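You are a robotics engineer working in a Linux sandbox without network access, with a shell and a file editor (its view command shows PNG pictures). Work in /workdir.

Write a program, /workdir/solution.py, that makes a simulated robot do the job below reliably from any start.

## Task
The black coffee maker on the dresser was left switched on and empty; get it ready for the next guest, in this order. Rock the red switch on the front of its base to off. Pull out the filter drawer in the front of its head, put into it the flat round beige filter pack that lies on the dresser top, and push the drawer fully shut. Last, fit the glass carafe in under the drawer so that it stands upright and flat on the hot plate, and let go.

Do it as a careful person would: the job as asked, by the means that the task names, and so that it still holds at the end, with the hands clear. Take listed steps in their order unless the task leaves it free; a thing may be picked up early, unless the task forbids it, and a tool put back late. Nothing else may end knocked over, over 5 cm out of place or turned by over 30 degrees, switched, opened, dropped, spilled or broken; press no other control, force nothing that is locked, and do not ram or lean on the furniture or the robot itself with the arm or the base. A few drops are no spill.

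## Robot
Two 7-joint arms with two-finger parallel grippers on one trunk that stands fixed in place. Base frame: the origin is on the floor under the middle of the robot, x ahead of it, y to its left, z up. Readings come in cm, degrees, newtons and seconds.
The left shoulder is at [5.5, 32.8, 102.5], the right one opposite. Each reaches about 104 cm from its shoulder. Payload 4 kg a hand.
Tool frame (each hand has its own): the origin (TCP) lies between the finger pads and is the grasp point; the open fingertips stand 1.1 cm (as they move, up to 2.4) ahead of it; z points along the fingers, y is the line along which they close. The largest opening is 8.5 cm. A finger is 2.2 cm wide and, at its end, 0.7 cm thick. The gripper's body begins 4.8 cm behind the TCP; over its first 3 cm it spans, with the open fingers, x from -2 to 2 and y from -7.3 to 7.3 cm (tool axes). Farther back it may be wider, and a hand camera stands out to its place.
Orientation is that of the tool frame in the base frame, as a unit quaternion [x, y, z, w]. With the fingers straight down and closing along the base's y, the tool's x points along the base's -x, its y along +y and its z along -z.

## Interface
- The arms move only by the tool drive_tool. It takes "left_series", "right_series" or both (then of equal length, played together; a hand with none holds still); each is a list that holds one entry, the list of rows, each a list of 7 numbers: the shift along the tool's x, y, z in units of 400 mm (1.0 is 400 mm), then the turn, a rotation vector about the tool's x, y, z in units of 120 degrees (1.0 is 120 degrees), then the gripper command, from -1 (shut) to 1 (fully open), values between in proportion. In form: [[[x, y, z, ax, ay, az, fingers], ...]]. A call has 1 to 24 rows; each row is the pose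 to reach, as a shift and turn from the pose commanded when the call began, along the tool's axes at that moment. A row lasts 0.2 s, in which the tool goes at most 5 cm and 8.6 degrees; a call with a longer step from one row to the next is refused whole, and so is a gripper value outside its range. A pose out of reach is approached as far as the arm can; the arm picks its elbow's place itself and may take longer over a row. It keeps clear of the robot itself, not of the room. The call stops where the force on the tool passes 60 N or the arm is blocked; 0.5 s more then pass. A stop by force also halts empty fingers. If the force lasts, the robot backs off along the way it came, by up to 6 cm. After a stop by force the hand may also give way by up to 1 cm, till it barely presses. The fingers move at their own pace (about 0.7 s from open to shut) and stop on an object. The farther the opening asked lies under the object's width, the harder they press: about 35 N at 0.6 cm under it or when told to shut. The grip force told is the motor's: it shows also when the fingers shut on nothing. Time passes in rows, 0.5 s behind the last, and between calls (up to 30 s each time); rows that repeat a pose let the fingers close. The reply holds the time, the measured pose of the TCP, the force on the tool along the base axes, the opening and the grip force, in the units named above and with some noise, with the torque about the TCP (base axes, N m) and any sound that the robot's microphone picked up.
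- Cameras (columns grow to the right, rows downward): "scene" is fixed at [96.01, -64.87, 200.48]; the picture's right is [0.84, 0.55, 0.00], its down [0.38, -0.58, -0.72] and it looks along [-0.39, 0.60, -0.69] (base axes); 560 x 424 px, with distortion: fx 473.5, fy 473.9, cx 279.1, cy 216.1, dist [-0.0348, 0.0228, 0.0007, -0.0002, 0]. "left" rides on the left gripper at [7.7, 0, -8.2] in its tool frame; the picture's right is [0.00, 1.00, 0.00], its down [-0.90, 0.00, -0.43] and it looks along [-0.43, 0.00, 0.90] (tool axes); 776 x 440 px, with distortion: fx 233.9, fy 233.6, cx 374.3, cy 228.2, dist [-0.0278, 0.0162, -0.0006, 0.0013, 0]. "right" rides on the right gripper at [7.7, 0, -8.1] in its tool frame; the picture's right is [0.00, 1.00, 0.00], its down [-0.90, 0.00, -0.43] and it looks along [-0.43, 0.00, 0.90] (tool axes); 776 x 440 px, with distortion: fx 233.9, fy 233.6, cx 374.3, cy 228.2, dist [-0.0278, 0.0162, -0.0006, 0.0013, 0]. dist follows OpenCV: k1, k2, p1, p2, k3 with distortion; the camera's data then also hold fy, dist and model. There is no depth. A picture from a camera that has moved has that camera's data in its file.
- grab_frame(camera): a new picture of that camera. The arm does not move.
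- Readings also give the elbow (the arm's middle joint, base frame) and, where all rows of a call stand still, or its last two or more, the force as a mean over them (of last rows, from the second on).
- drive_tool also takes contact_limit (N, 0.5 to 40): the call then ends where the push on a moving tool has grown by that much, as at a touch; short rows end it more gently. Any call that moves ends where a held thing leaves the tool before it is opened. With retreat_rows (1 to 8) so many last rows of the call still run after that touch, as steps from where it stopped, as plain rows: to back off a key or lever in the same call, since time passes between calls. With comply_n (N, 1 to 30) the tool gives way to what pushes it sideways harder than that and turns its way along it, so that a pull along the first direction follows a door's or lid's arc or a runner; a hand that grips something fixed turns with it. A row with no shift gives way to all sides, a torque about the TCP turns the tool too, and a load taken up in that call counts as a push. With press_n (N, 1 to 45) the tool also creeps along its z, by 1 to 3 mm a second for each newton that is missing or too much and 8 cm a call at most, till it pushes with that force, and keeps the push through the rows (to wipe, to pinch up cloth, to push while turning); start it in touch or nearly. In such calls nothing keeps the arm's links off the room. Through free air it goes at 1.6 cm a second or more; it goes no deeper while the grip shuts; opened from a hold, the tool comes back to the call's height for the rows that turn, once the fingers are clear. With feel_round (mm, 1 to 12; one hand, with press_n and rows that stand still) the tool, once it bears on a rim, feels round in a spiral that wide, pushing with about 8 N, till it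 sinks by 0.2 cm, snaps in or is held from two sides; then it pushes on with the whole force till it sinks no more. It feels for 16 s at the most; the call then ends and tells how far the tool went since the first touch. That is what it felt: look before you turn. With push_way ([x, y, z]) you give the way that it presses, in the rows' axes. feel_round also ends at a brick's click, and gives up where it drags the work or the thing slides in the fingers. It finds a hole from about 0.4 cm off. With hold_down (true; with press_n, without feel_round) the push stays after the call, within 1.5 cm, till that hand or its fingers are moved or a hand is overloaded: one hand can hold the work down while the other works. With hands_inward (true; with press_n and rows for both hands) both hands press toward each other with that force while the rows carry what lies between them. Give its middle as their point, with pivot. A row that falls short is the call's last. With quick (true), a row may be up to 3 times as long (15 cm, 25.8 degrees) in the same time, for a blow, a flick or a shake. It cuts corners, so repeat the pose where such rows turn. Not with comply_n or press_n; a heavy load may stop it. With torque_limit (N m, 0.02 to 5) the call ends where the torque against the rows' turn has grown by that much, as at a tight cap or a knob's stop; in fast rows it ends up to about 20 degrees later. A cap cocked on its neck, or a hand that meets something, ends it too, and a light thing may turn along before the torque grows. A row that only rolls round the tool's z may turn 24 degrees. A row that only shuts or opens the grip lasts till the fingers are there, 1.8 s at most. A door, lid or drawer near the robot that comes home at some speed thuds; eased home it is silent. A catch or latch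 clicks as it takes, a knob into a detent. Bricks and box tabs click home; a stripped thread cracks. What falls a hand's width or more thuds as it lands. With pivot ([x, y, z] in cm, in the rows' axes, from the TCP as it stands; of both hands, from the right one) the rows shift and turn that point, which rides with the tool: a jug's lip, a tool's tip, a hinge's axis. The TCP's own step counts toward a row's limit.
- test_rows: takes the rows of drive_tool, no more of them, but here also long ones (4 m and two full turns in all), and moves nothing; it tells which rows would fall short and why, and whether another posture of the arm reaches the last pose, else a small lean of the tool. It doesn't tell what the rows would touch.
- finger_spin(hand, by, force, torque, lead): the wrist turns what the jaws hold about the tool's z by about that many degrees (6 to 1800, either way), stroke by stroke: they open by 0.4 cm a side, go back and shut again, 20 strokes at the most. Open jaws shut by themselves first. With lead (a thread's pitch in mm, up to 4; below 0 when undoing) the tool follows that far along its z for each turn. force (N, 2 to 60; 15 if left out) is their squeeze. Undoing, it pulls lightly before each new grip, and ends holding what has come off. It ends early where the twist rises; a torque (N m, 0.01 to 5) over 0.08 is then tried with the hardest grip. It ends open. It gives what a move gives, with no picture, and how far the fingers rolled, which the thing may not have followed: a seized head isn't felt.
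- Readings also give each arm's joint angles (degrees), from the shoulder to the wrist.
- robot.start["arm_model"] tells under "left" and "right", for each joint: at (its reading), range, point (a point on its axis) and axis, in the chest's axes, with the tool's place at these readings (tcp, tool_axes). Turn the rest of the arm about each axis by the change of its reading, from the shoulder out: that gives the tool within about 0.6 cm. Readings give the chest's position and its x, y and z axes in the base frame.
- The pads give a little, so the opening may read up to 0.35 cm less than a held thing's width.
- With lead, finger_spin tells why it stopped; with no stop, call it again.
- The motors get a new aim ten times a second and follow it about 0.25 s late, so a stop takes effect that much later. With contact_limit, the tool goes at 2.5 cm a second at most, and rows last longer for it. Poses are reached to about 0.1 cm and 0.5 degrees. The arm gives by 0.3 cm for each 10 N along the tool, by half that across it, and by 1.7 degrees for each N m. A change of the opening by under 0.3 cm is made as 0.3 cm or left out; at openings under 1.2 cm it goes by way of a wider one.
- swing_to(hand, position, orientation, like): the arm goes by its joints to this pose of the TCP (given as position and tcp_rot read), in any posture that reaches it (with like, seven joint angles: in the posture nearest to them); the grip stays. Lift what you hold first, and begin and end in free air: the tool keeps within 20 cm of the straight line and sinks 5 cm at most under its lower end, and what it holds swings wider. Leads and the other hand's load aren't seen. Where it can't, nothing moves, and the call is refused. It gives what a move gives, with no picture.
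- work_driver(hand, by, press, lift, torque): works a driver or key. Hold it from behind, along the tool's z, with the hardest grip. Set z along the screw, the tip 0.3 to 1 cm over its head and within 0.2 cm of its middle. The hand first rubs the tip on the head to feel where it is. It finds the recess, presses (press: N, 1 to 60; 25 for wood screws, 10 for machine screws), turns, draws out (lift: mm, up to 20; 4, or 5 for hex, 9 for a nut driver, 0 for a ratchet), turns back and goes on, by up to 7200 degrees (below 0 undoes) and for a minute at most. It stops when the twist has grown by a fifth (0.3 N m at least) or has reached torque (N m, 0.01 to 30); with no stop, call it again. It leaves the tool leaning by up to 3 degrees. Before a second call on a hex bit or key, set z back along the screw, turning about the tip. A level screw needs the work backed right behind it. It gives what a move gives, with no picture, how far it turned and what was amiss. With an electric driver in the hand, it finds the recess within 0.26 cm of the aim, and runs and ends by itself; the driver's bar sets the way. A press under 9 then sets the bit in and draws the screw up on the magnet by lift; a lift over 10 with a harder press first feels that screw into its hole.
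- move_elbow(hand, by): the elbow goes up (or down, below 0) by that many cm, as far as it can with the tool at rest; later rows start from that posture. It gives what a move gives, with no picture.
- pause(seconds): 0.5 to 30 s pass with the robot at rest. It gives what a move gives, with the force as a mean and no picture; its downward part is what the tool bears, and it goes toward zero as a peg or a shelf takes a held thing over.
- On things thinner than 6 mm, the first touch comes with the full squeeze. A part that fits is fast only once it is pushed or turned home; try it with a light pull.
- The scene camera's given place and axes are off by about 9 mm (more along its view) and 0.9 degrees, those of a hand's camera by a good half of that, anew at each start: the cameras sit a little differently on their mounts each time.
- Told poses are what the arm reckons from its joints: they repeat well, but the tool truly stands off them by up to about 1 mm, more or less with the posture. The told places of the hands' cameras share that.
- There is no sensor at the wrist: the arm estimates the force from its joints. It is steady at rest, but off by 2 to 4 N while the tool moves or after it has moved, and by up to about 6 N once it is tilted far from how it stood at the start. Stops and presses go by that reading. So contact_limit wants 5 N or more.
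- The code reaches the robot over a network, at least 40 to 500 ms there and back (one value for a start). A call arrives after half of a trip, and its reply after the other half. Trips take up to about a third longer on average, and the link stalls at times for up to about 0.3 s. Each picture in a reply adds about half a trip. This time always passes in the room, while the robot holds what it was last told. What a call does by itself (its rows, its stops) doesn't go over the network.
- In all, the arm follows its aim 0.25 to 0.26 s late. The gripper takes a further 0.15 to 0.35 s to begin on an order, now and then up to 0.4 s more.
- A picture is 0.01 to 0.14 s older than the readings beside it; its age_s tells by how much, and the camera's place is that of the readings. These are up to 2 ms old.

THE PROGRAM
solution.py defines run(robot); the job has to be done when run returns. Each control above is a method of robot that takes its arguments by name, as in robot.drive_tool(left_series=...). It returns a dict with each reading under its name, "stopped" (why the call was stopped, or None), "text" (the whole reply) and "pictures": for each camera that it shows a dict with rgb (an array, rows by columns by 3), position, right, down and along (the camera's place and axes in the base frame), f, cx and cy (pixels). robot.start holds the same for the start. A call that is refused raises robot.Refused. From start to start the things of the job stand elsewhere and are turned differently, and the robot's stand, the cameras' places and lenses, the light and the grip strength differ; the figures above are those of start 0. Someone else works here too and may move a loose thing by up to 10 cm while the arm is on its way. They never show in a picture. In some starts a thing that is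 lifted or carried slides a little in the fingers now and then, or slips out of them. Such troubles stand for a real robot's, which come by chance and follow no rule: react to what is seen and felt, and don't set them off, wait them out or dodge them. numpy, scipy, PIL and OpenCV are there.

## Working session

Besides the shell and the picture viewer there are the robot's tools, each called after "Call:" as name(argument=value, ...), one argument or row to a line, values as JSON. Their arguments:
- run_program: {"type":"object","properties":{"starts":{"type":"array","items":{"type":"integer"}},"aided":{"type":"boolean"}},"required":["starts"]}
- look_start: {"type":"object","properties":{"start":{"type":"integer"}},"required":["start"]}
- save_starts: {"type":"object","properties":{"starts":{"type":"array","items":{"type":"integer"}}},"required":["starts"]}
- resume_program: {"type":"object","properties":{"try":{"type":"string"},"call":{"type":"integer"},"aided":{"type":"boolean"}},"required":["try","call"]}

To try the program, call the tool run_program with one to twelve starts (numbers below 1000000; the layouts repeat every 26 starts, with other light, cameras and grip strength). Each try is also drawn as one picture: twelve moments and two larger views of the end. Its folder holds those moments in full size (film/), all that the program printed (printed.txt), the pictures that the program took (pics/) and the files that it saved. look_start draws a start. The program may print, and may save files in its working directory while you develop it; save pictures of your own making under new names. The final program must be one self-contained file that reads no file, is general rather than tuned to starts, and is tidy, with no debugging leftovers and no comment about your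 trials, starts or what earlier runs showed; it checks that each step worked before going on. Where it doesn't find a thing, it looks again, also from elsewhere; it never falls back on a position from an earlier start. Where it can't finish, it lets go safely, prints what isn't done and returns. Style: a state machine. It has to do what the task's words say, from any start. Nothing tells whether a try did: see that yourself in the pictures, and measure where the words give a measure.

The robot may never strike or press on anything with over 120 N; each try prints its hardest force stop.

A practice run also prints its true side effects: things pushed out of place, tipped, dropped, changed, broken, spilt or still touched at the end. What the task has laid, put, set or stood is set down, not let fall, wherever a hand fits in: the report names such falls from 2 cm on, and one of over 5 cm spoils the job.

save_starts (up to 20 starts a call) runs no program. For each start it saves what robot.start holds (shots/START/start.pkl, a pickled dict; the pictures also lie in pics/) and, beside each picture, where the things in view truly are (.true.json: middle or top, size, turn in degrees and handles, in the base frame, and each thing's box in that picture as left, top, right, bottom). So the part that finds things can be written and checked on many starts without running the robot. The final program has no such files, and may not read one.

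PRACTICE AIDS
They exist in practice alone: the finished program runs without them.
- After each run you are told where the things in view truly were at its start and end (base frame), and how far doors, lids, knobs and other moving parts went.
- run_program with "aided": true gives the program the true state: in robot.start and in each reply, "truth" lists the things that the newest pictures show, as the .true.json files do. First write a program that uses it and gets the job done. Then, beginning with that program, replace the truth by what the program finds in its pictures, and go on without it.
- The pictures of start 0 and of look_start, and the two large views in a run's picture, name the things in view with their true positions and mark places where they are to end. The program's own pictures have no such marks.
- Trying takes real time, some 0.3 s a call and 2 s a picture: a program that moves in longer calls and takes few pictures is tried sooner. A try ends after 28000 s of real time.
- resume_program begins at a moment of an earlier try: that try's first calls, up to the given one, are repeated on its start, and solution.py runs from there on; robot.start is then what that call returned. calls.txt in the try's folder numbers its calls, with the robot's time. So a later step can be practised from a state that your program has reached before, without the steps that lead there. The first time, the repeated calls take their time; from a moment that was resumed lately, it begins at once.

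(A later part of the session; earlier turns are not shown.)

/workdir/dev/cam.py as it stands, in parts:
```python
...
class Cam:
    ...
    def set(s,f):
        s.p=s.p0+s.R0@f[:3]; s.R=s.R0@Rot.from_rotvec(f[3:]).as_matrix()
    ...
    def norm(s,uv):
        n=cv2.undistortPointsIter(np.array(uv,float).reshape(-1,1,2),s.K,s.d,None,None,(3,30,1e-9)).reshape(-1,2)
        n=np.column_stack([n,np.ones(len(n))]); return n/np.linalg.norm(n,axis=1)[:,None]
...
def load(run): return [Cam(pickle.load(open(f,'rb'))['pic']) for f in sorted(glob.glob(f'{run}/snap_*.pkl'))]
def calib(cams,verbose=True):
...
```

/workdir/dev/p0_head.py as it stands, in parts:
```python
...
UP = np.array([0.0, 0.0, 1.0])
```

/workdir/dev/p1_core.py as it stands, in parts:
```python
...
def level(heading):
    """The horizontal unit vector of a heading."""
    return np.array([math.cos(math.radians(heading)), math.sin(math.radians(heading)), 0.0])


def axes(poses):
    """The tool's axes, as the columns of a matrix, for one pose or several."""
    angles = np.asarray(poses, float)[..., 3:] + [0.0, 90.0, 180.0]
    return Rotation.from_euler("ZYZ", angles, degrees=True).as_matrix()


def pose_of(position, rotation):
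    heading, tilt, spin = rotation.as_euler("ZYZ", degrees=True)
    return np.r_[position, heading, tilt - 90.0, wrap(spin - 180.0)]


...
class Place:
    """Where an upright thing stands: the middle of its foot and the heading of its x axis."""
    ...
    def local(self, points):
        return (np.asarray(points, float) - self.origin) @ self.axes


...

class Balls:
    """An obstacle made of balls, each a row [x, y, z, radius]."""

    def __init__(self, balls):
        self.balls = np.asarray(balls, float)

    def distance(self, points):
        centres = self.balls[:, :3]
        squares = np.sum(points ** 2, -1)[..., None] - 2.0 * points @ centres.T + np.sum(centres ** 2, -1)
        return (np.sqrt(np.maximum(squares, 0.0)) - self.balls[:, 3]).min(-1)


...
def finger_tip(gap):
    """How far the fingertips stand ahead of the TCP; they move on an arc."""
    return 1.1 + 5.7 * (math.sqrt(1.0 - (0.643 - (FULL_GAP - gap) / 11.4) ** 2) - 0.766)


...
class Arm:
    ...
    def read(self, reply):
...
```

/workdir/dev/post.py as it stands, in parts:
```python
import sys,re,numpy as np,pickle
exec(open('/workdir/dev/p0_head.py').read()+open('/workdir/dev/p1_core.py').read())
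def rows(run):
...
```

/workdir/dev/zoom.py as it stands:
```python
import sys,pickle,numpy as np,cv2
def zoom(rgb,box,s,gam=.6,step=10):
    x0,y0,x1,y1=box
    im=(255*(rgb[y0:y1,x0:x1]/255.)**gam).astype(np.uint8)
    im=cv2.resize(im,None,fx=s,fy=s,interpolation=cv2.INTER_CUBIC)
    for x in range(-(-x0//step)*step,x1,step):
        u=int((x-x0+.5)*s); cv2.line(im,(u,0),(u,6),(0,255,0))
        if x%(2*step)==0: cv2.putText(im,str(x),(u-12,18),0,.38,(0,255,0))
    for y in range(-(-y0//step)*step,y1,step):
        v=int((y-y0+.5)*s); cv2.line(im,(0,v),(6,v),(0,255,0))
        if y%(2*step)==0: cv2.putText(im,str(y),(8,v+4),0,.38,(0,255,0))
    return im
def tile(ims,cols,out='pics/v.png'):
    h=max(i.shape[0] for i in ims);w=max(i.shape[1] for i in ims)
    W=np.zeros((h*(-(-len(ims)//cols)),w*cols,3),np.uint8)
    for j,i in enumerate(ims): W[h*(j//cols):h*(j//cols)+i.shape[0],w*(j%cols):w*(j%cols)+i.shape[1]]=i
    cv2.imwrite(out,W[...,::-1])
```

View /workdir/pics/v.png

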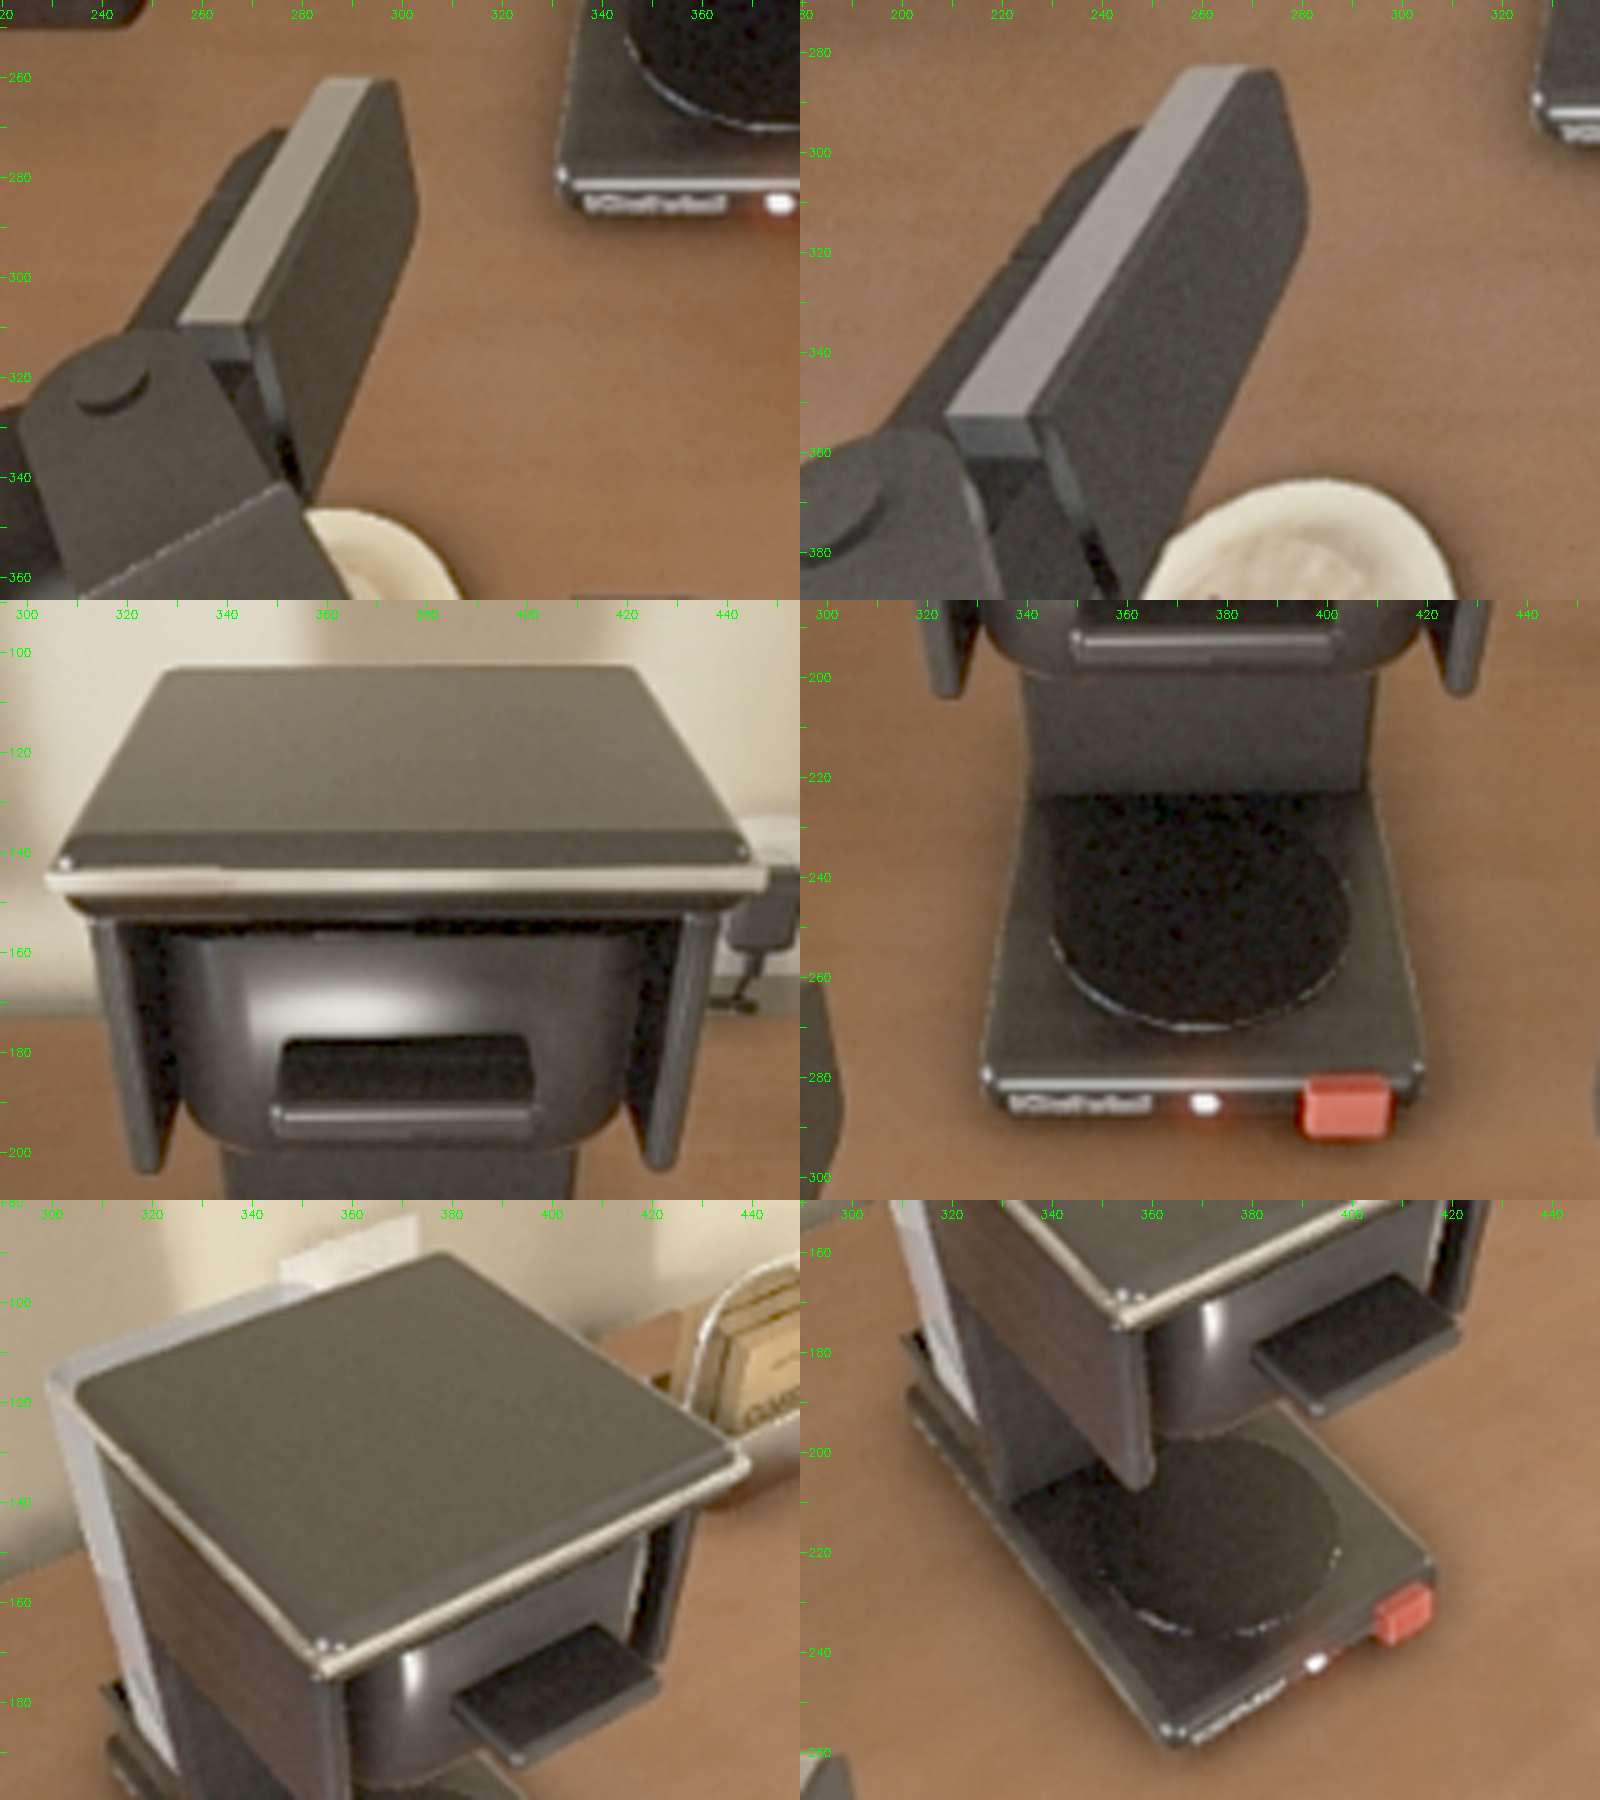

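```bash
cd /workdir; cat > dev/p3a_view.py <<'E'


# ---------------------------------------------------------------- pictures
# A thing is drawn as convex parts. Their outlines are laid over a picture and moved till they fit its edges.

# How the colour changes on the way out of a part; EITHER takes any change.
DARK, BRIGHT, RED, PALE, EITHER = (1.0, 0, 0), (-0.33, -0.33, -0.33), (-0.8, 0.8, 0), (0, -0.5, -0.5), (0, 0, 0)
CLEAR_EDGE = 0.16

Part = collections.namedtuple("Part", "corners colour layer")
Part.__doc__ = "No outline is looked for where colour is None, or under another part of the same or a higher layer."
Trace = collections.namedtuple("Trace", "blend ahead colours")
Trace.__doc__ = "Points of an outline, and points just ahead of them along it, as blends of the parts' corners."


def box(low, high, bevel=0.0):
    """The corners of a box with bevelled edges."""
    middle, half = np.add(high, low) / 2.0, np.abs(np.subtract(high, low)) / 2.0
    signs = np.array(list(itertools.product((-1, 1), repeat=3)))
    return middle + np.vstack([signs * (half - bevel * (1.0 - axis)) for axis in np.eye(3)[:3 if bevel else 1]])


def rings(*profile, count=36):
    """Points on level circles round the z axis, each given as (radius, height)."""
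    angles = np.linspace(0.0, 2.0 * math.pi, count, endpoint=False)
    return np.vstack([np.column_stack([radius * np.cos(angles), radius * np.sin(angles), np.full(count, height)])
                      for radius, height in profile])


def rod(first, last, radius):
    """Points round both ends of a rod."""
    turn = Rotation.align_vectors([np.subtract(last, first)], [UP])[0]
    return turn.apply(rings((radius, 0.0), (radius, math.dist(first, last)), count=12)) + first


def corners_of(parts):
    return np.vstack([part.corners for part in parts])


def moved(parts, place):
    return [part._replace(corners=place(part.corners)) for part in parts]


class View:
    """A picture with its camera. The mount is how that camera truly sits: a shift and a turn in its own axes."""

    def __init__(self, picture, mount):
        self.rgb = cv2.GaussianBlur(picture["rgb"].astype(np.float32), (0, 0), 0.6)
        self.soft = cv2.GaussianBlur(self.rgb, (0, 0), 1.1)
        self.focal = np.array([picture["f"], picture.get("fy", picture["f"])])
        self.centre = np.array([picture["cx"], picture["cy"]])
        self.lens = np.array(picture.get("dist", np.zeros(5)), float)
        self.told = (np.array(picture["position"], float),
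                     Rotation.from_matrix(np.column_stack([picture["right"], picture["down"], picture["along"]])))
        self.covered = np.zeros(self.rgb.shape[:2], np.uint8)
        self.seat(mount)

    def seat(self, mount):
        self.eye = self.told[0] + self.told[1].apply(mount[:3])
        self.axes = (self.told[1] * Rotation.from_rotvec(mount[3:], degrees=True)).as_matrix()

    def depth(self, points):
        return (points - self.eye) @ self.axes[:, 2]

    def project(self, points):
        seen = (points - self.eye) @ self.axes
        x, y = np.moveaxis(seen[..., :2] / np.maximum(seen[..., 2:], 0.05), -1, 0)
        k1, k2, p1, p2, k3 = self.lens
        r2 = np.minimum(x * x + y * y, 4.5)
        gain = 1.0 + r2 * (k1 + r2 * (k2 + r2 * k3)) + 2.0 * np.clip(p1 * y + p2 * x, -0.02, 0.02)
        return np.stack([x * gain + p2 * r2, y * gain + p1 * r2], -1) * self.focal + self.centre

    def ray(self, pixel):
        flat = cv2.undistortPoints(((pixel - self.centre) / self.focal).reshape(1, 1, 2), np.eye(3), self.lens)
        way = self.axes @ np.r_[flat.ravel(), 1.0]
        return way / np.linalg.norm(way)

    def colours(self, pixels, soft=False):
        spots = np.zeros((-(-pixels[..., 0].size // 1024), 1024, 2), np.float32)
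        spots.ravel()[:pixels.size] = np.clip(pixels, -9.0, 9999.0).ravel()
        found = cv2.remap(self.soft if soft else self.rgb, spots, None, cv2.INTER_LINEAR, borderMode=cv2.BORDER_REPLICATE)
        return found.reshape(-1, 3)[:pixels[..., 0].size].reshape(*pixels.shape[:-1], 3)

    def free(self, pixels):
        """Which pixels lie in the picture and are not covered."""
        size = np.array(self.covered.shape[::-1])
        inner = np.clip(pixels, 2, size - 3)
        return np.all(inner == pixels, -1) & (self.covered[inner[..., 1].astype(int), inner[..., 0].astype(int)] == 0)

    def cover(self, parts, margin=2):
        """Marks the pixels of these parts as covered."""
        for part in parts:
            outline = cv2.convexHull(np.clip(self.project(part.corners), -3000, 3000).round().astype(np.int32))
            cv2.fillConvexPoly(self.covered, outline, 1)
            cv2.polylines(self.covered, [outline], True, 1, 2 * margin + 1)

    def trace(self, parts, spacing=5.0, solids=()):
        """The outline of the parts as far as it shows past each other, the solids and what is covered."""
        corners = corners_of(parts)
        pixels = np.clip(self.project(corners), -3000, 3000).astype(np.float32)
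        starts = np.cumsum([0] + [len(part.corners) for part in parts])
        hulls = [first + cv2.convexHull(pixels[first:last], returnPoints=False).ravel()
                 for first, last in zip(starts, starts[1:])]
        rows = [np.zeros((0, 7))]
        for index, (part, hull) in enumerate(zip(parts, hulls)):
            if part.colour is not None and self.depth(part.corners).min() > 1.5:
                following = np.roll(hull, -1)
                run = np.r_[0.0, np.cumsum(np.linalg.norm(pixels[following] - pixels[hull], axis=1))]
                side, share = np.divmod(np.interp(np.arange(spacing / 2.0, run[-1], spacing), run, range(len(run))), 1.0)
                side = side.astype(int)
                rows.append(np.column_stack([hull[side], following[side], share, np.tile([index, *part.colour], (len(side), 1))]))
        rows = np.vstack(rows)
        first, last, owner = rows[:, [0, 1, 3]].astype(int).T
        step = np.eye(len(corners))[last] - np.eye(len(corners))[first]
        blend = np.eye(len(corners))[first] + rows[:, 2:3] * step
        spots, layers = self.project(blend @ corners), np.array([part.layer for part in parts])[owner]
        shows = self.free(spots)
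        for index, (part, hull) in enumerate(zip(parts, hulls)):
            sides = np.roll(pixels[hull], -1, 0) - pixels[hull]
            outward = sides[:, ::-1] * [1.0, -1.0] / np.maximum(np.linalg.norm(sides, axis=1), 1e-6)[:, None]
            under = (spots @ outward.T - np.sum(pixels[hull] * outward, 1)).max(1) < 1.5
            shows &= ~(under & (owner != index) & (layers <= part.layer))
        for solid in solids:
            shows &= ~solid.hides(blend @ corners, self.eye)
        return Trace(blend[shows], (blend + 0.02 * step)[shows], rows[shows, 4:])

    def across(self, points, ahead):
        """The pixels of an outline's points, and the ways out of it there."""
        pixels = self.project(points)
        along = self.project(ahead) - pixels
        return pixels, along[..., ::-1] * [1.0, -1.0] / (np.linalg.norm(along, axis=-1, keepdims=True) + 1e-12)

    @staticmethod
    def contrast(inside, outside, colours):
        change = outside - inside
        return np.where(colours.any(-1), np.sum(change * colours, -1), np.sqrt(np.mean(change ** 2, -1)))

    def support(self, points, ahead, colours, reach):
        """For each point of outlines that are about reach pixels off: how clear an edge it has, and whether it shows."""
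        pixels, outward = self.across(points, ahead)
        inside, outside = (self.colours(pixels + side * reach * outward, soft=True) for side in (-1.0, 1.0))
        clear = self.contrast(inside, outside, colours) / (np.mean(inside + outside, -1) / 2.0 + 25.0)
        return np.tanh(clear / (2.0 * CLEAR_EDGE)), self.free(pixels)

    def match(self, points, ahead, colours, reach):
        """Looks across an outline for edges; returns their pixels, the ways out, and how clear they are."""
        pixels, outward = self.across(points, ahead)
        offsets = np.arange(-reach - 1.5, reach + 1.6, 0.5)
        profile = self.colours(pixels[:, None] + offsets[:, None] * outward[:, None])
        slope = self.contrast(profile[:, :-4], profile[:, 4:], colours[:, None])
        before, here, after = slope[:, :-2], slope[:, 1:-1], slope[:, 2:]
        clear = np.where((here >= before) & (here > after), here / (profile[:, 3:-3].mean(-1) + 25.0), 0.0)
        pick = np.arange(len(pixels)), np.argmax(np.sqrt(np.maximum(clear, 0.0)) / (1.0 + (offsets[3:-3] / reach) ** 2), 1)
        bend = np.maximum(2.0 * here[pick] - before[pick] - after[pick], 1e-6)
        offset = offsets[3:-3][pick[1]] + 0.25 * np.clip((after[pick] - before[pick]) / bend, -1.0, 1.0)
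        return pixels + offset[:, None] * outward, outward, np.clip(clear[pick] / CLEAR_EDGE, 0.0, 1.0)


def fit(models, start, spread, reaches, solids=()):
    """Adjusts numbers, from a start that is good to about spread, till outlines lie on the pictures' edges.

    Each model is a view and a function that makes its parts from the numbers. Returns the numbers, how
    sure each is (as a spread), and for each point of the outlines how well it lies on an edge (0 to 1).
    """
    start, spread = np.array(start, float), np.array(spread, float)
    steps = np.diag(spread)[spread > 0.0]
    change = np.zeros(len(steps))
    for reach in reaches:
        numbers, blocks = start + change @ steps, []
        for view, make in models:
            parts = make(numbers)
            trace, corners = view.trace(parts, solids=solids), corners_of(parts)
            found, outward, clear = view.match(trace.blend @ corners, trace.ahead @ corners, trace.colours, reach)
            misses = [np.sum((view.project(trace.blend @ corners_of(make(numbers + nudge))) - found) * outward, 1)
                      for nudge in [*(0.01 * steps), 0.0]]
            blocks.append(np.column_stack([clear, misses[-1], *[(miss - misses[-1]) / 0.01 for miss in misses[:-1]]]))
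        blocks = np.vstack(blocks)
        clear, slopes, before = blocks[:, 0] ** 2, blocks[:, 2:], change
        for tolerance in np.geomspace(reach, 0.3 * reach, 6):
            misses = blocks[:, 1] + slopes @ (change - before)
            weighed = slopes.T * clear / (1.0 + (misses / tolerance) ** 2) ** 2 / (2.0 + 0.5 * reach)
            firmness = weighed @ slopes + np.eye(len(steps))
            change = change - np.linalg.solve(firmness, weighed @ misses + change)
    sure = np.sqrt(np.diag(np.linalg.inv(firmness))) @ steps
    return start + change @ steps, sure, clear * np.exp(-(misses / 1.2) ** 2)
E
cat > dev/lab.py <<'E'
import sys,glob,pickle,os,time,warnings
warnings.filterwarnings('ignore','Gimbal');warnings.filterwarnings('ignore','Optimal rot')
os.chdir('/workdir');sys.path.insert(0,'dev')
for _f in ('p0_head','p1_core','p2_shapes','p3a_view','p3b_models','p3c_sight'):
    if os.path.exists(f'dev/{_f}.py'): exec(compile(open(f'dev/{_f}.py').read(),_f,'exec'))
from zoom import zoom,tile
np.set_printoptions(suppress=True,precision=2,linewidth=200)
def snaps(run):
    """snapshots with the truth (carried forward)"""
    K={};out=[]
    for f in sorted(glob.glob(f'runs/{run}/snap_*.pkl'),key=lambda f:int(f.split('snap_')[1].split('_')[0])):
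        d=pickle.load(open(f,'rb'));d['file']=f;d['tag']=f.split('snap_')[1][:-4];d['run']=run
        T={t['name']:t for t in d['rep'].get('truth',[])};K.update(T);d['names']=set(T);d['K']=dict(K);out.append(d)
    for d in reversed(out):
        K={**K,**d['K']};d['K']=K
        if 'coffee carafe' not in K or 'coffee maker hot plate' not in K: continue
        h=K['coffee maker hot plate'];c=K['coffee carafe'];p=K.get('regular coffee filter pack')
        d['M']=Place(np.array(h['top'])-[0,0,2.5],h['yaw']+90);d['C']=Place(np.array(c['centre'])-[0,0,4.9]+2.08*level(c['yaw']),c['yaw']);d['P']=p and Place(np.array(p['centre'])-[0,0,.7])
        d['out']=K['coffee maker filter drawer']['now'];d['on']=K['coffee maker switch']['now']>0;d['tilt']=c['tilt']
        if 'quat' in d: d['tool']=(lambda p,R:(lambda x:p+R.apply(x)))(d['position'],Rotation.from_quat(d['quat']))
    return out
def overlay(view,parts,box_=None,s=3,solids=(),gam=.6,spacing=5.):
    tr=view.trace(parts,spacing,solids);c=corners_of(parts);px,o=view.across(tr.blend@c,tr.ahead@c)
    H,W=view.covered.shape
    if box_ is None:
        lo=px.min(0)-12;hi=px.max(0)+12;box_=(int(max(lo[0],0)),int(max(lo[1],0)),int(min(hi[0],W)),int(min(hi[1],H)))
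    if s>20: s=s/max(box_[2]-box_[0],box_[3]-box_[1])
    im=zoom(np.clip(view.rgb,0,255),box_,s,gam,1000)
    for p,n in zip(px,o):
        q=(p-box_[:2]+.5)*s;cv2.circle(im,tuple((q*8).astype(int)),8,(0,255,0),-1,cv2.LINE_AA,3)
    return im
E
python - <<'E'
s=open('/workdir/dev/p1_core.py').read()
s=s.replace('''

class Balls:''','''
    def hides(self, points, eye):
        """Which of the points it hides from the eye."""
        start, half = self.place.local(eye) - self.middle, self.half + [0.9 * self.radius, 0.9 * self.radius, 0.0]
        way = self.place.local(points) - self.middle - start + 1e-9
        walls = np.stack([(-half - start) / way, (half - start) / way])
        enters, leaves = walls.min(0).max(-1), walls.max(0).min(-1)
        return (enters < leaves) & (enters < 1.0) & (leaves > 0.0)


class Balls:''')
open('/workdir/dev/p1_core.py','w').write(s)
E
cat > /tmp/z.py <<'E'
exec(open('/workdir/dev/lab.py').read())
import cam
for run in ('020_start3','020_start7'):
    S=snaps(run);L=[d for d in S if d['cam']=='left' and not d['held']][:14]
    cams=[cam.Cam(d['pic']) for d in L[:9]];f=cam.calib(cams,False);m=np.r_[f[:3],np.degrees(f[3:])];print(run,m)
    d=S[4];c=cam.Cam(d['pic'],f);R=Rotation.from_quat(d['quat'])
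    pts={'020_start7':[(285,260.5),(294,260.5),(255,308.5),(269,308.5),(298,261),(303,290),(281,343)],'020_start3':[(257.5,282.5),(269,282.5),(208.5,352),(226,352),(274,283),(281,315),(252,378)]}[run]
    o=R.inv().apply(c.p-d['position']);r=R.inv().apply(c.ray(pts));print(d['gap'],o);print(o+r*((np.array([1.1]*5+[-1.1]*2)-o[0])/r[:,0])[:,None])
E
python /tmp/z.py
```

```text
020_start3 [ 0.33 -0.28  0.62  0.13 -0.09  0.36]
8.53 [ 7.82  0.33 -7.55]
[[ 1.1  -5.02  0.9 ]
 [ 1.1  -4.49  0.9 ]
 [ 1.1  -5.02 -2.59]
 [ 1.1  -4.46 -2.59]
 [ 1.1  -4.24  0.86]
 [-1.1  -4.41  1.1 ]
 [-1.1  -4.4  -2.06]]
020_start7 [-0.33  0.36 -1.6  -0.37  0.47  0.5 ]
8.53 [ 7.95 -0.36 -9.37]
[[ 1.1  -4.96  0.98]
 [ 1.1  -4.49  0.98]
 [ 1.1  -5.04 -2.43]
 [ 1.1  -4.48 -2.44]
 [ 1.1  -4.26  0.93]
 [-1.1  -4.38  1.22]
 [-1.1  -4.46 -2.29]]
```

```bash
cd /workdir; cat > dev/ba.py <<'E'
exec(open('/workdir/dev/lab.py').read())
D=dict(fx=1.1,fi=.22,fo=.77,fn=-3.65,ft=-.05,pt=0.,pi=0.05,pl=-1.1,
 bx=-6.3,bb=14.7,by=6.5,bz=2.2,bv=.25,cx=5.4,cb=7.7,cy=5.5,lx=-5.5,lb=7.1,ly=6.3,lz0=19.9,lz=21.6,lv=.45,tx=-5.7,tb=7.3,ty=6.4,t0=20.7,t1=21.1,
 wx=-5.,wy0=5.4,wy=6.1,wz=13.7,dx=-5.,dy=5.,dz=14.4,dr=1.8,dt=19.5,dtap=.3,ax=-7.8,ay=2.5,a0=16.8,a1=17.6,rx=-7.15,ry0=-5.1,ry1=-2.9,r0=.5,r1=1.95)
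names=list(D)
def fingers(D,gap):
    tip,h=finger_tip(gap),gap/2;out=[]
    for s in(-1,1):
        out+=[Part(box((D['fx'],s*(h+D['fi']),tip+D['fn']),(D['fx'],s*(h+D['fo']),tip+D['ft'])),BRIGHT,1)]
    return out
def tub(D,out):
    a=np.radians([0,30,60,90]);pts=[]
    for z,ins in((D['dt'],0),(D['dz'],D['dtap'])):
        r=D['dr']-ins
        for sx in(-1,1):
            for sy in(-1,1): pts+=[np.column_stack([sx*(-D['dx']-D['dr']+r*np.cos(a))-out,sy*(D['dy']-D['dr']+r*np.sin(a)),np.full(4,z)])]
    return np.vstack(pts)
def maker(D,out):
    g=D
    return [Part(box((g['bx'],-g['by'],0),(g['bb'],g['by'],g['bz']),g['bv']),DARK,0),Part(box((g['cx'],-g['cy'],1),(g['cb'],g['cy'],20),.2),DARK,0),
     Part(box((7.7,-5.6,2),(14.3,5.6,18.4)),None,0),Part(box((g['lx'],-g['ly'],g['lz0']),(g['lb'],g['ly'],g['lz']),g['lv']),DARK,0),
     Part(box((g['tx'],-g['ty'],g['t0']),(g['tb'],g['ty'],g['t1'])),None,0),
     Part(box((g['tx'],-g['ty'],g['t0']),(g['tx']+.2,g['ty'],g['t1'])),BRIGHT,1),
     *[Part(box((g['wx'],s*g['wy0'],g['wz']),(6,s*g['wy'],20),.2),DARK,0) for s in(-1,1)],
     Part(tub(D,out),DARK,0),Part(box((g['ax']-out,-g['ay'],g['a0']),(-out,g['ay'],g['a1']),.2),DARK,0),
     Part(box((g['rx'],g['ry0'],g['r0']),(-6.3,g['ry1'],g['r1'])),RED,1)]
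def handcover(gap):
    tip,h=finger_tip(gap),gap/2;out=[Part(box((-3,-4,-7),(3,4,-4.9)),None,0)]
    for s in(-1,1):
        out+=[Part(box((-1.1,s*h,tip-3.9),(1.1,s*(h+1.2),tip)),None,0),
              Part(np.vstack([box((-1.7,s*(h-.1),tip-5.5),(1.7,s*(h+2.8),tip-4.0)),box((-2,s*.3,-8),(2,s*7.5,-8))]),None,0)]
    return out
def seated(view,f):
    def make(n): view.seat(n[:6]);return f(n)
    return view,make
def prep(run):
    out={}
    for d in snaps(run):
        if d['cam']=='scene' or d.get('held') or 'tool' not in d or 'M' not in d: continue
        t=d['tag'][3:]
        if t not in('find_maker','calibrate','switch_off','open_drawer','shut_drawer','close_in','slide_drawer') or (t=='slide_drawer' and d['gap']<6): continue
        out.setdefault(d['cam'],[]).append(d)
    return out
def calib(L,m0=None):
    import cam
    if m0 is None:
        cams=[cam.Cam(d['pic']) for d in L[:8]];f=cam.calib(cams,False);m0=np.r_[f[:3],np.degrees(f[3:])]
    for d in L:
        d['v']=View(d['pic'],m0);d['vf']=View(d['pic'],m0);d['v'].cover(moved(handcover(d['gap']),d['tool']),3)
        C=d['C'];d['v'].cover(moved([Part(rings((5.1,1),(5.1,9.8)),None,0),Part(box((-9.3,-.6,2),(0,.6,9.6)),None,0)],C.at))
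    models=[seated(d['v'],lambda n,d=d:moved(maker(D,d['out']),d['M'].at)) for d in L]+[seated(d['vf'],lambda n,d=d:moved(fingers(D,d['gap']),d['tool'])) for d in L if d['gap']>3]
    m,sure,q=fit(models,m0,[1]*6,(5,3,2));return m,q.mean()
if __name__=='__main__':
    sets=[]
    for run in ['020_start%d'%i for i in(3,6,7,9,10,24)]+['018_start17','018_start22','016_start5','016_start19']:
        for h,L in prep(run).items():
            if len(L)>4:
                m,q=calib(L);print(run,h,len(L),m,q.round(2),flush=True);sets.append([run,h,L,m])
    for it in range(3):
        rows=[];nD=len(names);N=nD+9*len(sets)
        for k,(run,h,L,m) in enumerate(sets):
            for d in L:
                for v,mk in((d['v'],lambda D,d=d:moved(maker(D,d['out']),d['M'].at)),(d['vf'],lambda D,d=d:moved(fingers(D,d['gap']),d['tool']))):
                    if v is d['vf'] and d['gap']<3: continue
                    v.seat(m);parts=mk(D);tr=v.trace(parts);c=corners_of(parts)
                    if not len(tr.blend): continue
                    found,o,clear=v.match(tr.blend@c,tr.ahead@c,tr.colours,(3,2.5,2)[it])
                    f=lambda c:np.sum((v.project(tr.blend@c)-found)*o,1);r=f(c);J=np.zeros((len(r),N))
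                    for j,nm in enumerate(names):
                        if (nm[0] in 'fp')==(v is d['vf']): J[:,j]=(f(corners_of(mk({**D,nm:D[nm]+.01})))-r)/.01
                    if v is d['v']:
                        for j in range(3): J[:,nD+9*k+6+j]=(f(c+.01*np.eye(3)[j])-r)/.01
                    for j in range(6): v.seat(m+.01*np.eye(6)[j]);J[:,nD+9*k+j]=(f(c)-r)/.01
                    rows.append((J,r,clear**2))
        J,r,w=[np.concatenate(x) for x in zip(*rows)];x=np.zeros(N);P=np.diag(np.r_[np.full(nD,1/.1**2),np.tile([1]*6+[1/.03**2]*3,len(sets))])*3
        P[0,0]=1e6
        for _ in range(8):
            e=r+J@x;W=w/(1+(e/.7)**2)**2;x=x-np.linalg.solve((J.T*W)@J+P,(J.T*W)@e+P@x)
        for j,nm in enumerate(names):D[nm]+=x[j]
        for k,s in enumerate(sets): s[3]=s[3]+x[nD+9*k:nD+9*k+6]
        print(np.median(np.abs(e)[w>.9]).round(2),{k:round(float(v),2) for k,v in D.items()})
    for k,s in enumerate(sets):print(s[0],s[1],s[3],x[nD+9*k+6:nD+9*k+9])
    pickle.dump((D,{(s[0],s[1]):s[3] for s in sets}),open('dev/ba.pkl','wb'))
E
time python dev/ba.py
```

```text
020_start3 left 14 [ 0.36 -0.4   0.63 -0.28  0.14  0.67] 0.53Traceback (most recent call last):
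  File "/workdir/dev/ba.py", line 58, in <module>
    m,q=calib(L);print(run,h,len(L),m,q.round(2),flush=True);sets.append([run,h,L,m])
        ~~~~~^^^
  File "/workdir/dev/ba.py", line 52, in calib
    m,sure,q=fit(models,m0,[1]*6,(5,3,2));return m,q.mean()
             ~~~^^^^^^^^^^^^^^^^^^^^^^^^^
  File "p3a_view", line 173, in fit
  File "p3a_view", line 149, in match
  File "p3a_view", line 81, in colours
    print(np.median(np.abs(e)[w>.9]).round(2),{k:round(float(v),2) for k,v in D.items()})
            ^^^^^^^^^^^^^^^^^^^^^^^^^^^^^^^^^^^^^^^^^^^^^^^^^^^^^^^^^^^^^^^^^^^^^^^^^^^^^
cv2.error: OpenCV(4.12.0) /io/opencv/modules/imgproc/src/imgwarp.cpp:1703: error: (-215:Assertion failed) !_map1.empty() in function 'remap'


real	0m2.026s
user	0m2.677s
sys	0m0.356s
```

```bash
cd /workdir; sed -i 's|spots = np.zeros((-(-pixels\[..., 0\].size // 1024), 1024, 2), np.float32)|spots = np.zeros((pixels[..., 0].size // 1024 + 1, 1024, 2), np.float32)|' dev/p3a_view.py; export OMP_NUM_THREADS=1; time python dev/ba.py
```

```text
020_start3 left 14 [ 0.36 -0.4   0.63 -0.28  0.14  0.67] 0.53
020_start3 right 6 [-0.02 -0.19 -0.47  0.15  0.6   0.56] 0.63
020_start6 left 14 [ 0.51 -0.16 -0.24 -0.65 -0.17 -0.14] 0.47
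020_start6 right 6 [-0.5   0.3  -0.72 -0.28  0.1  -0.23] 0.55
020_start7 left 17 [-0.31  0.23 -1.7  -1.    0.6   0.64] 0.5
020_start9 left 14 [ 0.47  0.03  0.62 -0.23  0.09 -0.34] 0.39
020_start9 right 6 [ 0.56 -0.49  0.07  0.43 -0.19  0.31] 0.55
020_start10 left 19 [-0.14 -0.25  1.07 -0.25  0.7  -0.13] 0.49
020_start24 left 19 [ 0.12 -0.36  0.33 -0.59 -0.2  -0.14] 0.48
018_start17 left 14 [ 0.44  0.27 -0.23 -0.35 -0.42  0.12] 0.52
018_start17 right 12 [ 0.77 -0.19  0.76 -0.07 -1.43 -0.62] 0.3
018_start22 right 18 [ 0.36 -0.29 -0.69 -0.68  0.15 -0.09] 0.47
016_start5 left 16 [ 0.21  0.39 -0.98  0.44 -0.03  0.12] 0.58
016_start19 left 19 [ 0.16  0.08  0.21 -0.82  0.27 -0.13] 0.46
0.37 {'fx': 1.1, 'fi': 0.16, 'fo': 0.68, 'fn': -3.74, 'ft': -0.27, 'pt': 0.0, 'pi': 0.05, 'pl': -1.1, 'bx': -6.52, 'bb': 14.69, 'by': 6.28, 'bz': 2.1, 'bv': 0.34, 'cx': 5.64, 'cb': 7.7, 'cy': 5.79, 'lx': -5.55, 'lb': 7.06, 'ly': 6.26, 'lz0': 19.92, 'lz': 21.55, 'lv': 0.43, 'tx': -5.71, 'tb': 7.3, 'ty': 6.36, 't0': 20.74, 't1': 21.04, 'wx': -4.79, 'wy0': 5.36, 'wy': 6.07, 'wz': 13.77, 'dx': -4.94, 'dy': 5.05, 'dz': 14.4, 'dr': 1.88, 'dt': 19.38, 'dtap': 0.24, 'ax': -7.77, 'ay': 2.45, 'a0': 16.76, 'a1': 17.55, 'rx': -7.09, 'ry0': -5.06, 'ry1': -2.89, 'r0': 0.54, 'r1': 1.86}
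0.33 {'fx': 1.1, 'fi': 0.15, 'fo': 0.66, 'fn': -3.76, 'ft': -0.31, 'pt': 0.0, 'pi': 0.05, 'pl': -1.1, 'bx': -6.73, 'bb': 14.62, 'by': 6.24, 'bz': 2.11, 'bv': 0.4, 'cx': 5.85, 'cb': 7.7, 'cy': 5.91, 'lx': -5.58, 'lb': 7.05, 'ly': 6.21, 'lz0': 19.94, 'lz': 21.52, 'lv': 0.39, 'tx': -5.7, 'tb': 7.3, 'ty': 6.37, 't0': 20.72, 't1': 21.02, 'wx': -4.8, 'wy0': 5.32, 'wy': 6.06, 'wz': 13.78, 'dx': -4.91, 'dy': 5.09, 'dz': 14.4, 'dr': 2.01, 'dt': 19.35, 'dtap': 0.2, 'ax': -7.76, 'ay': 2.43, 'a0': 16.72, 'a1': 17.53, 'rx': -7.08, 'ry0': -5.06, 'ry1': -2.89, 'r0': 0.52, 'r1': 1.84}
0.32 {'fx': 1.1, 'fi': 0.15, 'fo': 0.66, 'fn': -3.76, 'ft': -0.31, 'pt': 0.0, 'pi': 0.05, 'pl': -1.1, 'bx': -6.81, 'bb': 14.59, 'by': 6.24, 'bz': 2.1, 'bv': 0.4, 'cx': 5.88, 'cb': 7.7, 'cy': 5.93, 'lx': -5.59, 'lb': 7.03, 'ly': 6.19, 'lz0': 19.97, 'lz': 21.51, 'lv': 0.36, 'tx': -5.7, 'tb': 7.3, 'ty': 6.37, 't0': 20.71, 't1': 21.01, 'wx': -4.8, 'wy0': 5.32, 'wy': 6.06, 'wz': 13.77, 'dx': -4.92, 'dy': 5.12, 'dz': 14.4, 'dr': 2.12, 'dt': 19.33, 'dtap': 0.19, 'ax': -7.76, 'ay': 2.43, 'a0': 16.72, 'a1': 17.53, 'rx': -7.07, 'ry0': -5.06, 'ry1': -2.89, 'r0': 0.51, 'r1': 1.83}
020_start3 left [ 0.37 -0.25  0.66 -0.11 -0.06  0.46] [-0.03 -0.01  0.01]
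020_start3 right [-0.09 -0.01 -0.4   0.44  0.87  0.48] [ 0. -0.  0.]
020_start6 left [ 0.47  0.   -0.17 -0.23  0.1   0.12] [0.01 0.   0.03]
020_start6 right [-0.46  0.41 -0.67 -0.3   0.13  0.1 ] [ 0.01  0.02 -0.01]
020_start7 left [-0.29  0.41 -1.64 -0.66  0.41  0.34] [-0.   -0.02  0.06]
020_start9 left [ 0.64 -0.09  0.84 -0.33 -0.34 -0.29] [ 0.01 -0.01  0.01]
020_start9 right [ 0.53 -0.35  0.15  0.58 -0.07  0.38] [-0.02  0.01 -0.01]
020_start10 left [-0.06 -0.12  1.07 -0.28  0.24 -0.1 ] [ 0.02  0.07 -0.08]
020_start24 left [ 0.12 -0.19  0.39 -0.27 -0.11 -0.  ] [-0.03  0.03  0.02]
018_start17 left [ 0.43  0.41 -0.18 -0.18 -0.55 -0.17] [-0.03 -0.01  0.02]
018_start17 right [ 0.7  -0.04  0.77  0.02 -1.28 -0.44] [-0.01 -0.02 -0.01]
018_start22 right [ 0.33 -0.13 -0.57 -0.36  0.42  0.15] [0.03 0.04 0.02]
016_start5 left [ 0.27  0.5  -0.93  0.49 -0.4   0.02] [-0.01 -0.03 -0.05]
016_start19 left [ 0.19  0.22  0.25 -0.65  0.05 -0.22] [0.03 0.05 0.  ]
real	0m27.210s
user	0m28.803s
sys	0m3.500s
```

```bash
cd /workdir; export OMP_NUM_THREADS=1; sed -i 's/        P\[0,0\]=1e6/        pass/; s/bx=-6.3,bb=14.7,by=6.5,bz=2.2,bv=.25,cx=5.4,cb=7.7,cy=5.5/bx=-6.6,bb=14.7,by=6.25,bz=2.1,bv=.3,cx=5.8,cb=7.7,cy=5.9/' dev/ba.py; python dev/ba.py | tail -15 | head -5; cat > /tmp/z.py <<'E'
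__name__='x';exec(open('/workdir/dev/ba.py').read())
D,MM=pickle.load(open('dev/ba.pkl','rb'))
ims=[]
for run,ns in(('020_start7',(2,6,13,22)),('020_start9',(3,4))):
    S=snaps(run)
    for n in ns:
        d=S[n];v=View(d['pic'],MM[run,d['cam']]);v.cover(moved(handcover(d['gap']),d['tool']),3)
        ims.append(overlay(v,moved(maker(D,d['out']),d['M'].at),s=640))
tile(ims,3)
E
python /tmp/z.py
```

```text
0.32 {'fx': 1.17, 'fi': 0.14, 'fo': 0.65, 'fn': -3.79, 'ft': -0.35, 'pt': 0.0, 'pi': 0.05, 'pl': -1.1, 'bx': -6.86, 'bb': 14.54, 'by': 6.24, 'bz': 2.15, 'bv': 0.39, 'cx': 5.88, 'cb': 7.69, 'cy': 5.93, 'lx': -5.57, 'lb': 7.05, 'ly': 6.2, 'lz0': 20.0, 'lz': 21.57, 'lv': 0.37, 'tx': -5.69, 'tb': 7.3, 'ty': 6.37, 't0': 20.77, 't1': 21.06, 'wx': -4.79, 'wy0': 5.32, 'wy': 6.06, 'wz': 13.83, 'dx': -4.91, 'dy': 5.14, 'dz': 14.46, 'dr': 2.15, 'dt': 19.38, 'dtap': 0.2, 'ax': -7.75, 'ay': 2.43, 'a0': 16.78, 'a1': 17.59, 'rx': -7.07, 'ry0': -5.06, 'ry1': -2.89, 'r0': 0.56, 'r1': 1.89}
020_start3 left [ 0.37 -0.29  0.62 -0.12 -0.06  0.45] [-0.03 -0.01  0.01]
020_start3 right [-0.09 -0.06 -0.44  0.44  0.88  0.47] [ 0. -0.  0.]
020_start6 left [ 0.46 -0.04 -0.21 -0.24  0.11  0.11] [ 0.01 -0.    0.03]
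020_start6 right [-0.45  0.33 -0.65 -0.35  0.1   0.16] [ 0.    0.02 -0.01]
```

View /workdir/pics/v.png

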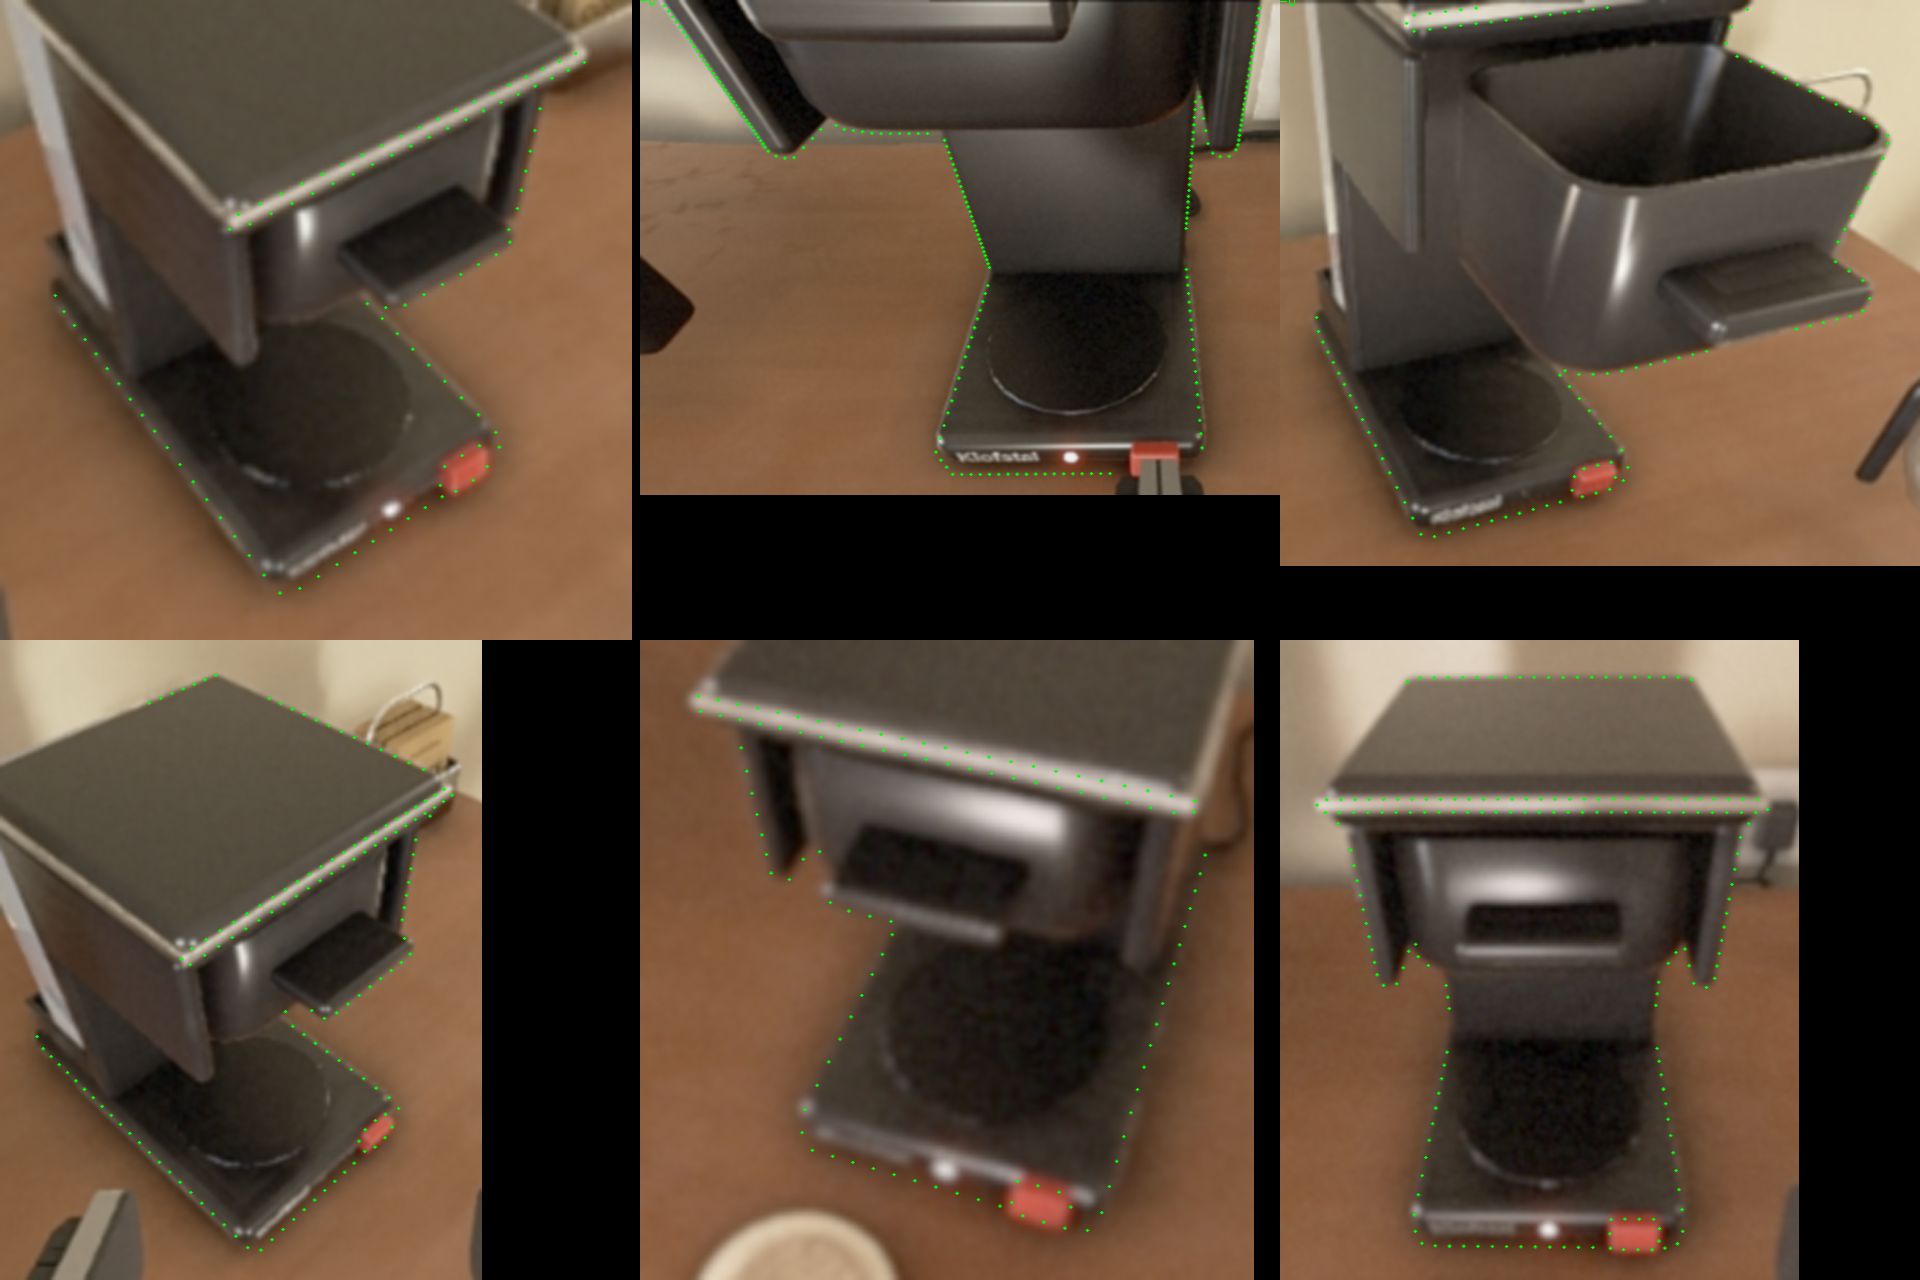

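```bash
cd /workdir; export OMP_NUM_THREADS=1; cat > dev/ba2.py <<'E'
__name__='x';exec(open('/workdir/dev/ba.py').read())
D,MM=pickle.load(open('dev/ba.pkl','rb'))
G=dict(r0=3.8,r1=4.75,z1=.7,r2=5.05,z2=1.8,r3=5.05,z3=5.8,rb=4.6,zb=7.6,rt=4.15,zt=9.7,ro=4.1,zo=9.8,hx=8.55,hz=9.,h0=2.4,hr=.6,ha=4.2,hb=7.3,hc=7.7,hx1=8.55,hz0=9.,pr=3.55,pz=.7,pt=2.4,ph=1.4)
def carafe(g):
    b=[(-g['ha'],0,g['hz0']),(-g['hb'],0,g['hz']),(-g['hx1'],0,g['hc']),(-g['hx'],0,g['h0'])]
    return [Part(rings((g['r0'],0),(g['r1'],g['z1']),(g['r2'],g['z2']),(g['r3'],g['z3']),(g['rb'],g['zb'])),EITHER,0),Part(rings((g['rb'],g['zb']),(g['rt'],g['zt'])),EITHER,1),Part(rings((g['ro'],g['zo'])),EITHER,2)]+[Part(rod(a,c,g['hr']),DARK,3) for a,c in zip(b,b[1:])]
def pack(g): return [Part(rings((g['pr'],g['pz']),(g['pt'],g['ph'])),PALE,0)]
E
cat > /tmp/z.py <<'E'
exec(open('/workdir/dev/ba2.py').read())
ims=[]
for run,ns in(('020_start7',(1,5,13,25,28,31)),('020_start3',(4,)),('020_start9',(2,)),('020_start24',(4,))):
    S=snaps(run)
    for n in ns:
        d=S[n];v=View(d['pic'],MM.get((run,d['cam']),np.zeros(6)));v.cover(moved(handcover(d['gap']),d['tool']),3)
        ims.append(overlay(v,moved(carafe(G),d['C'].at),s=520,gam=.8,spacing=7))
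tile(ims,3)
E
python /tmp/z.py
```

```text
(no output)
```

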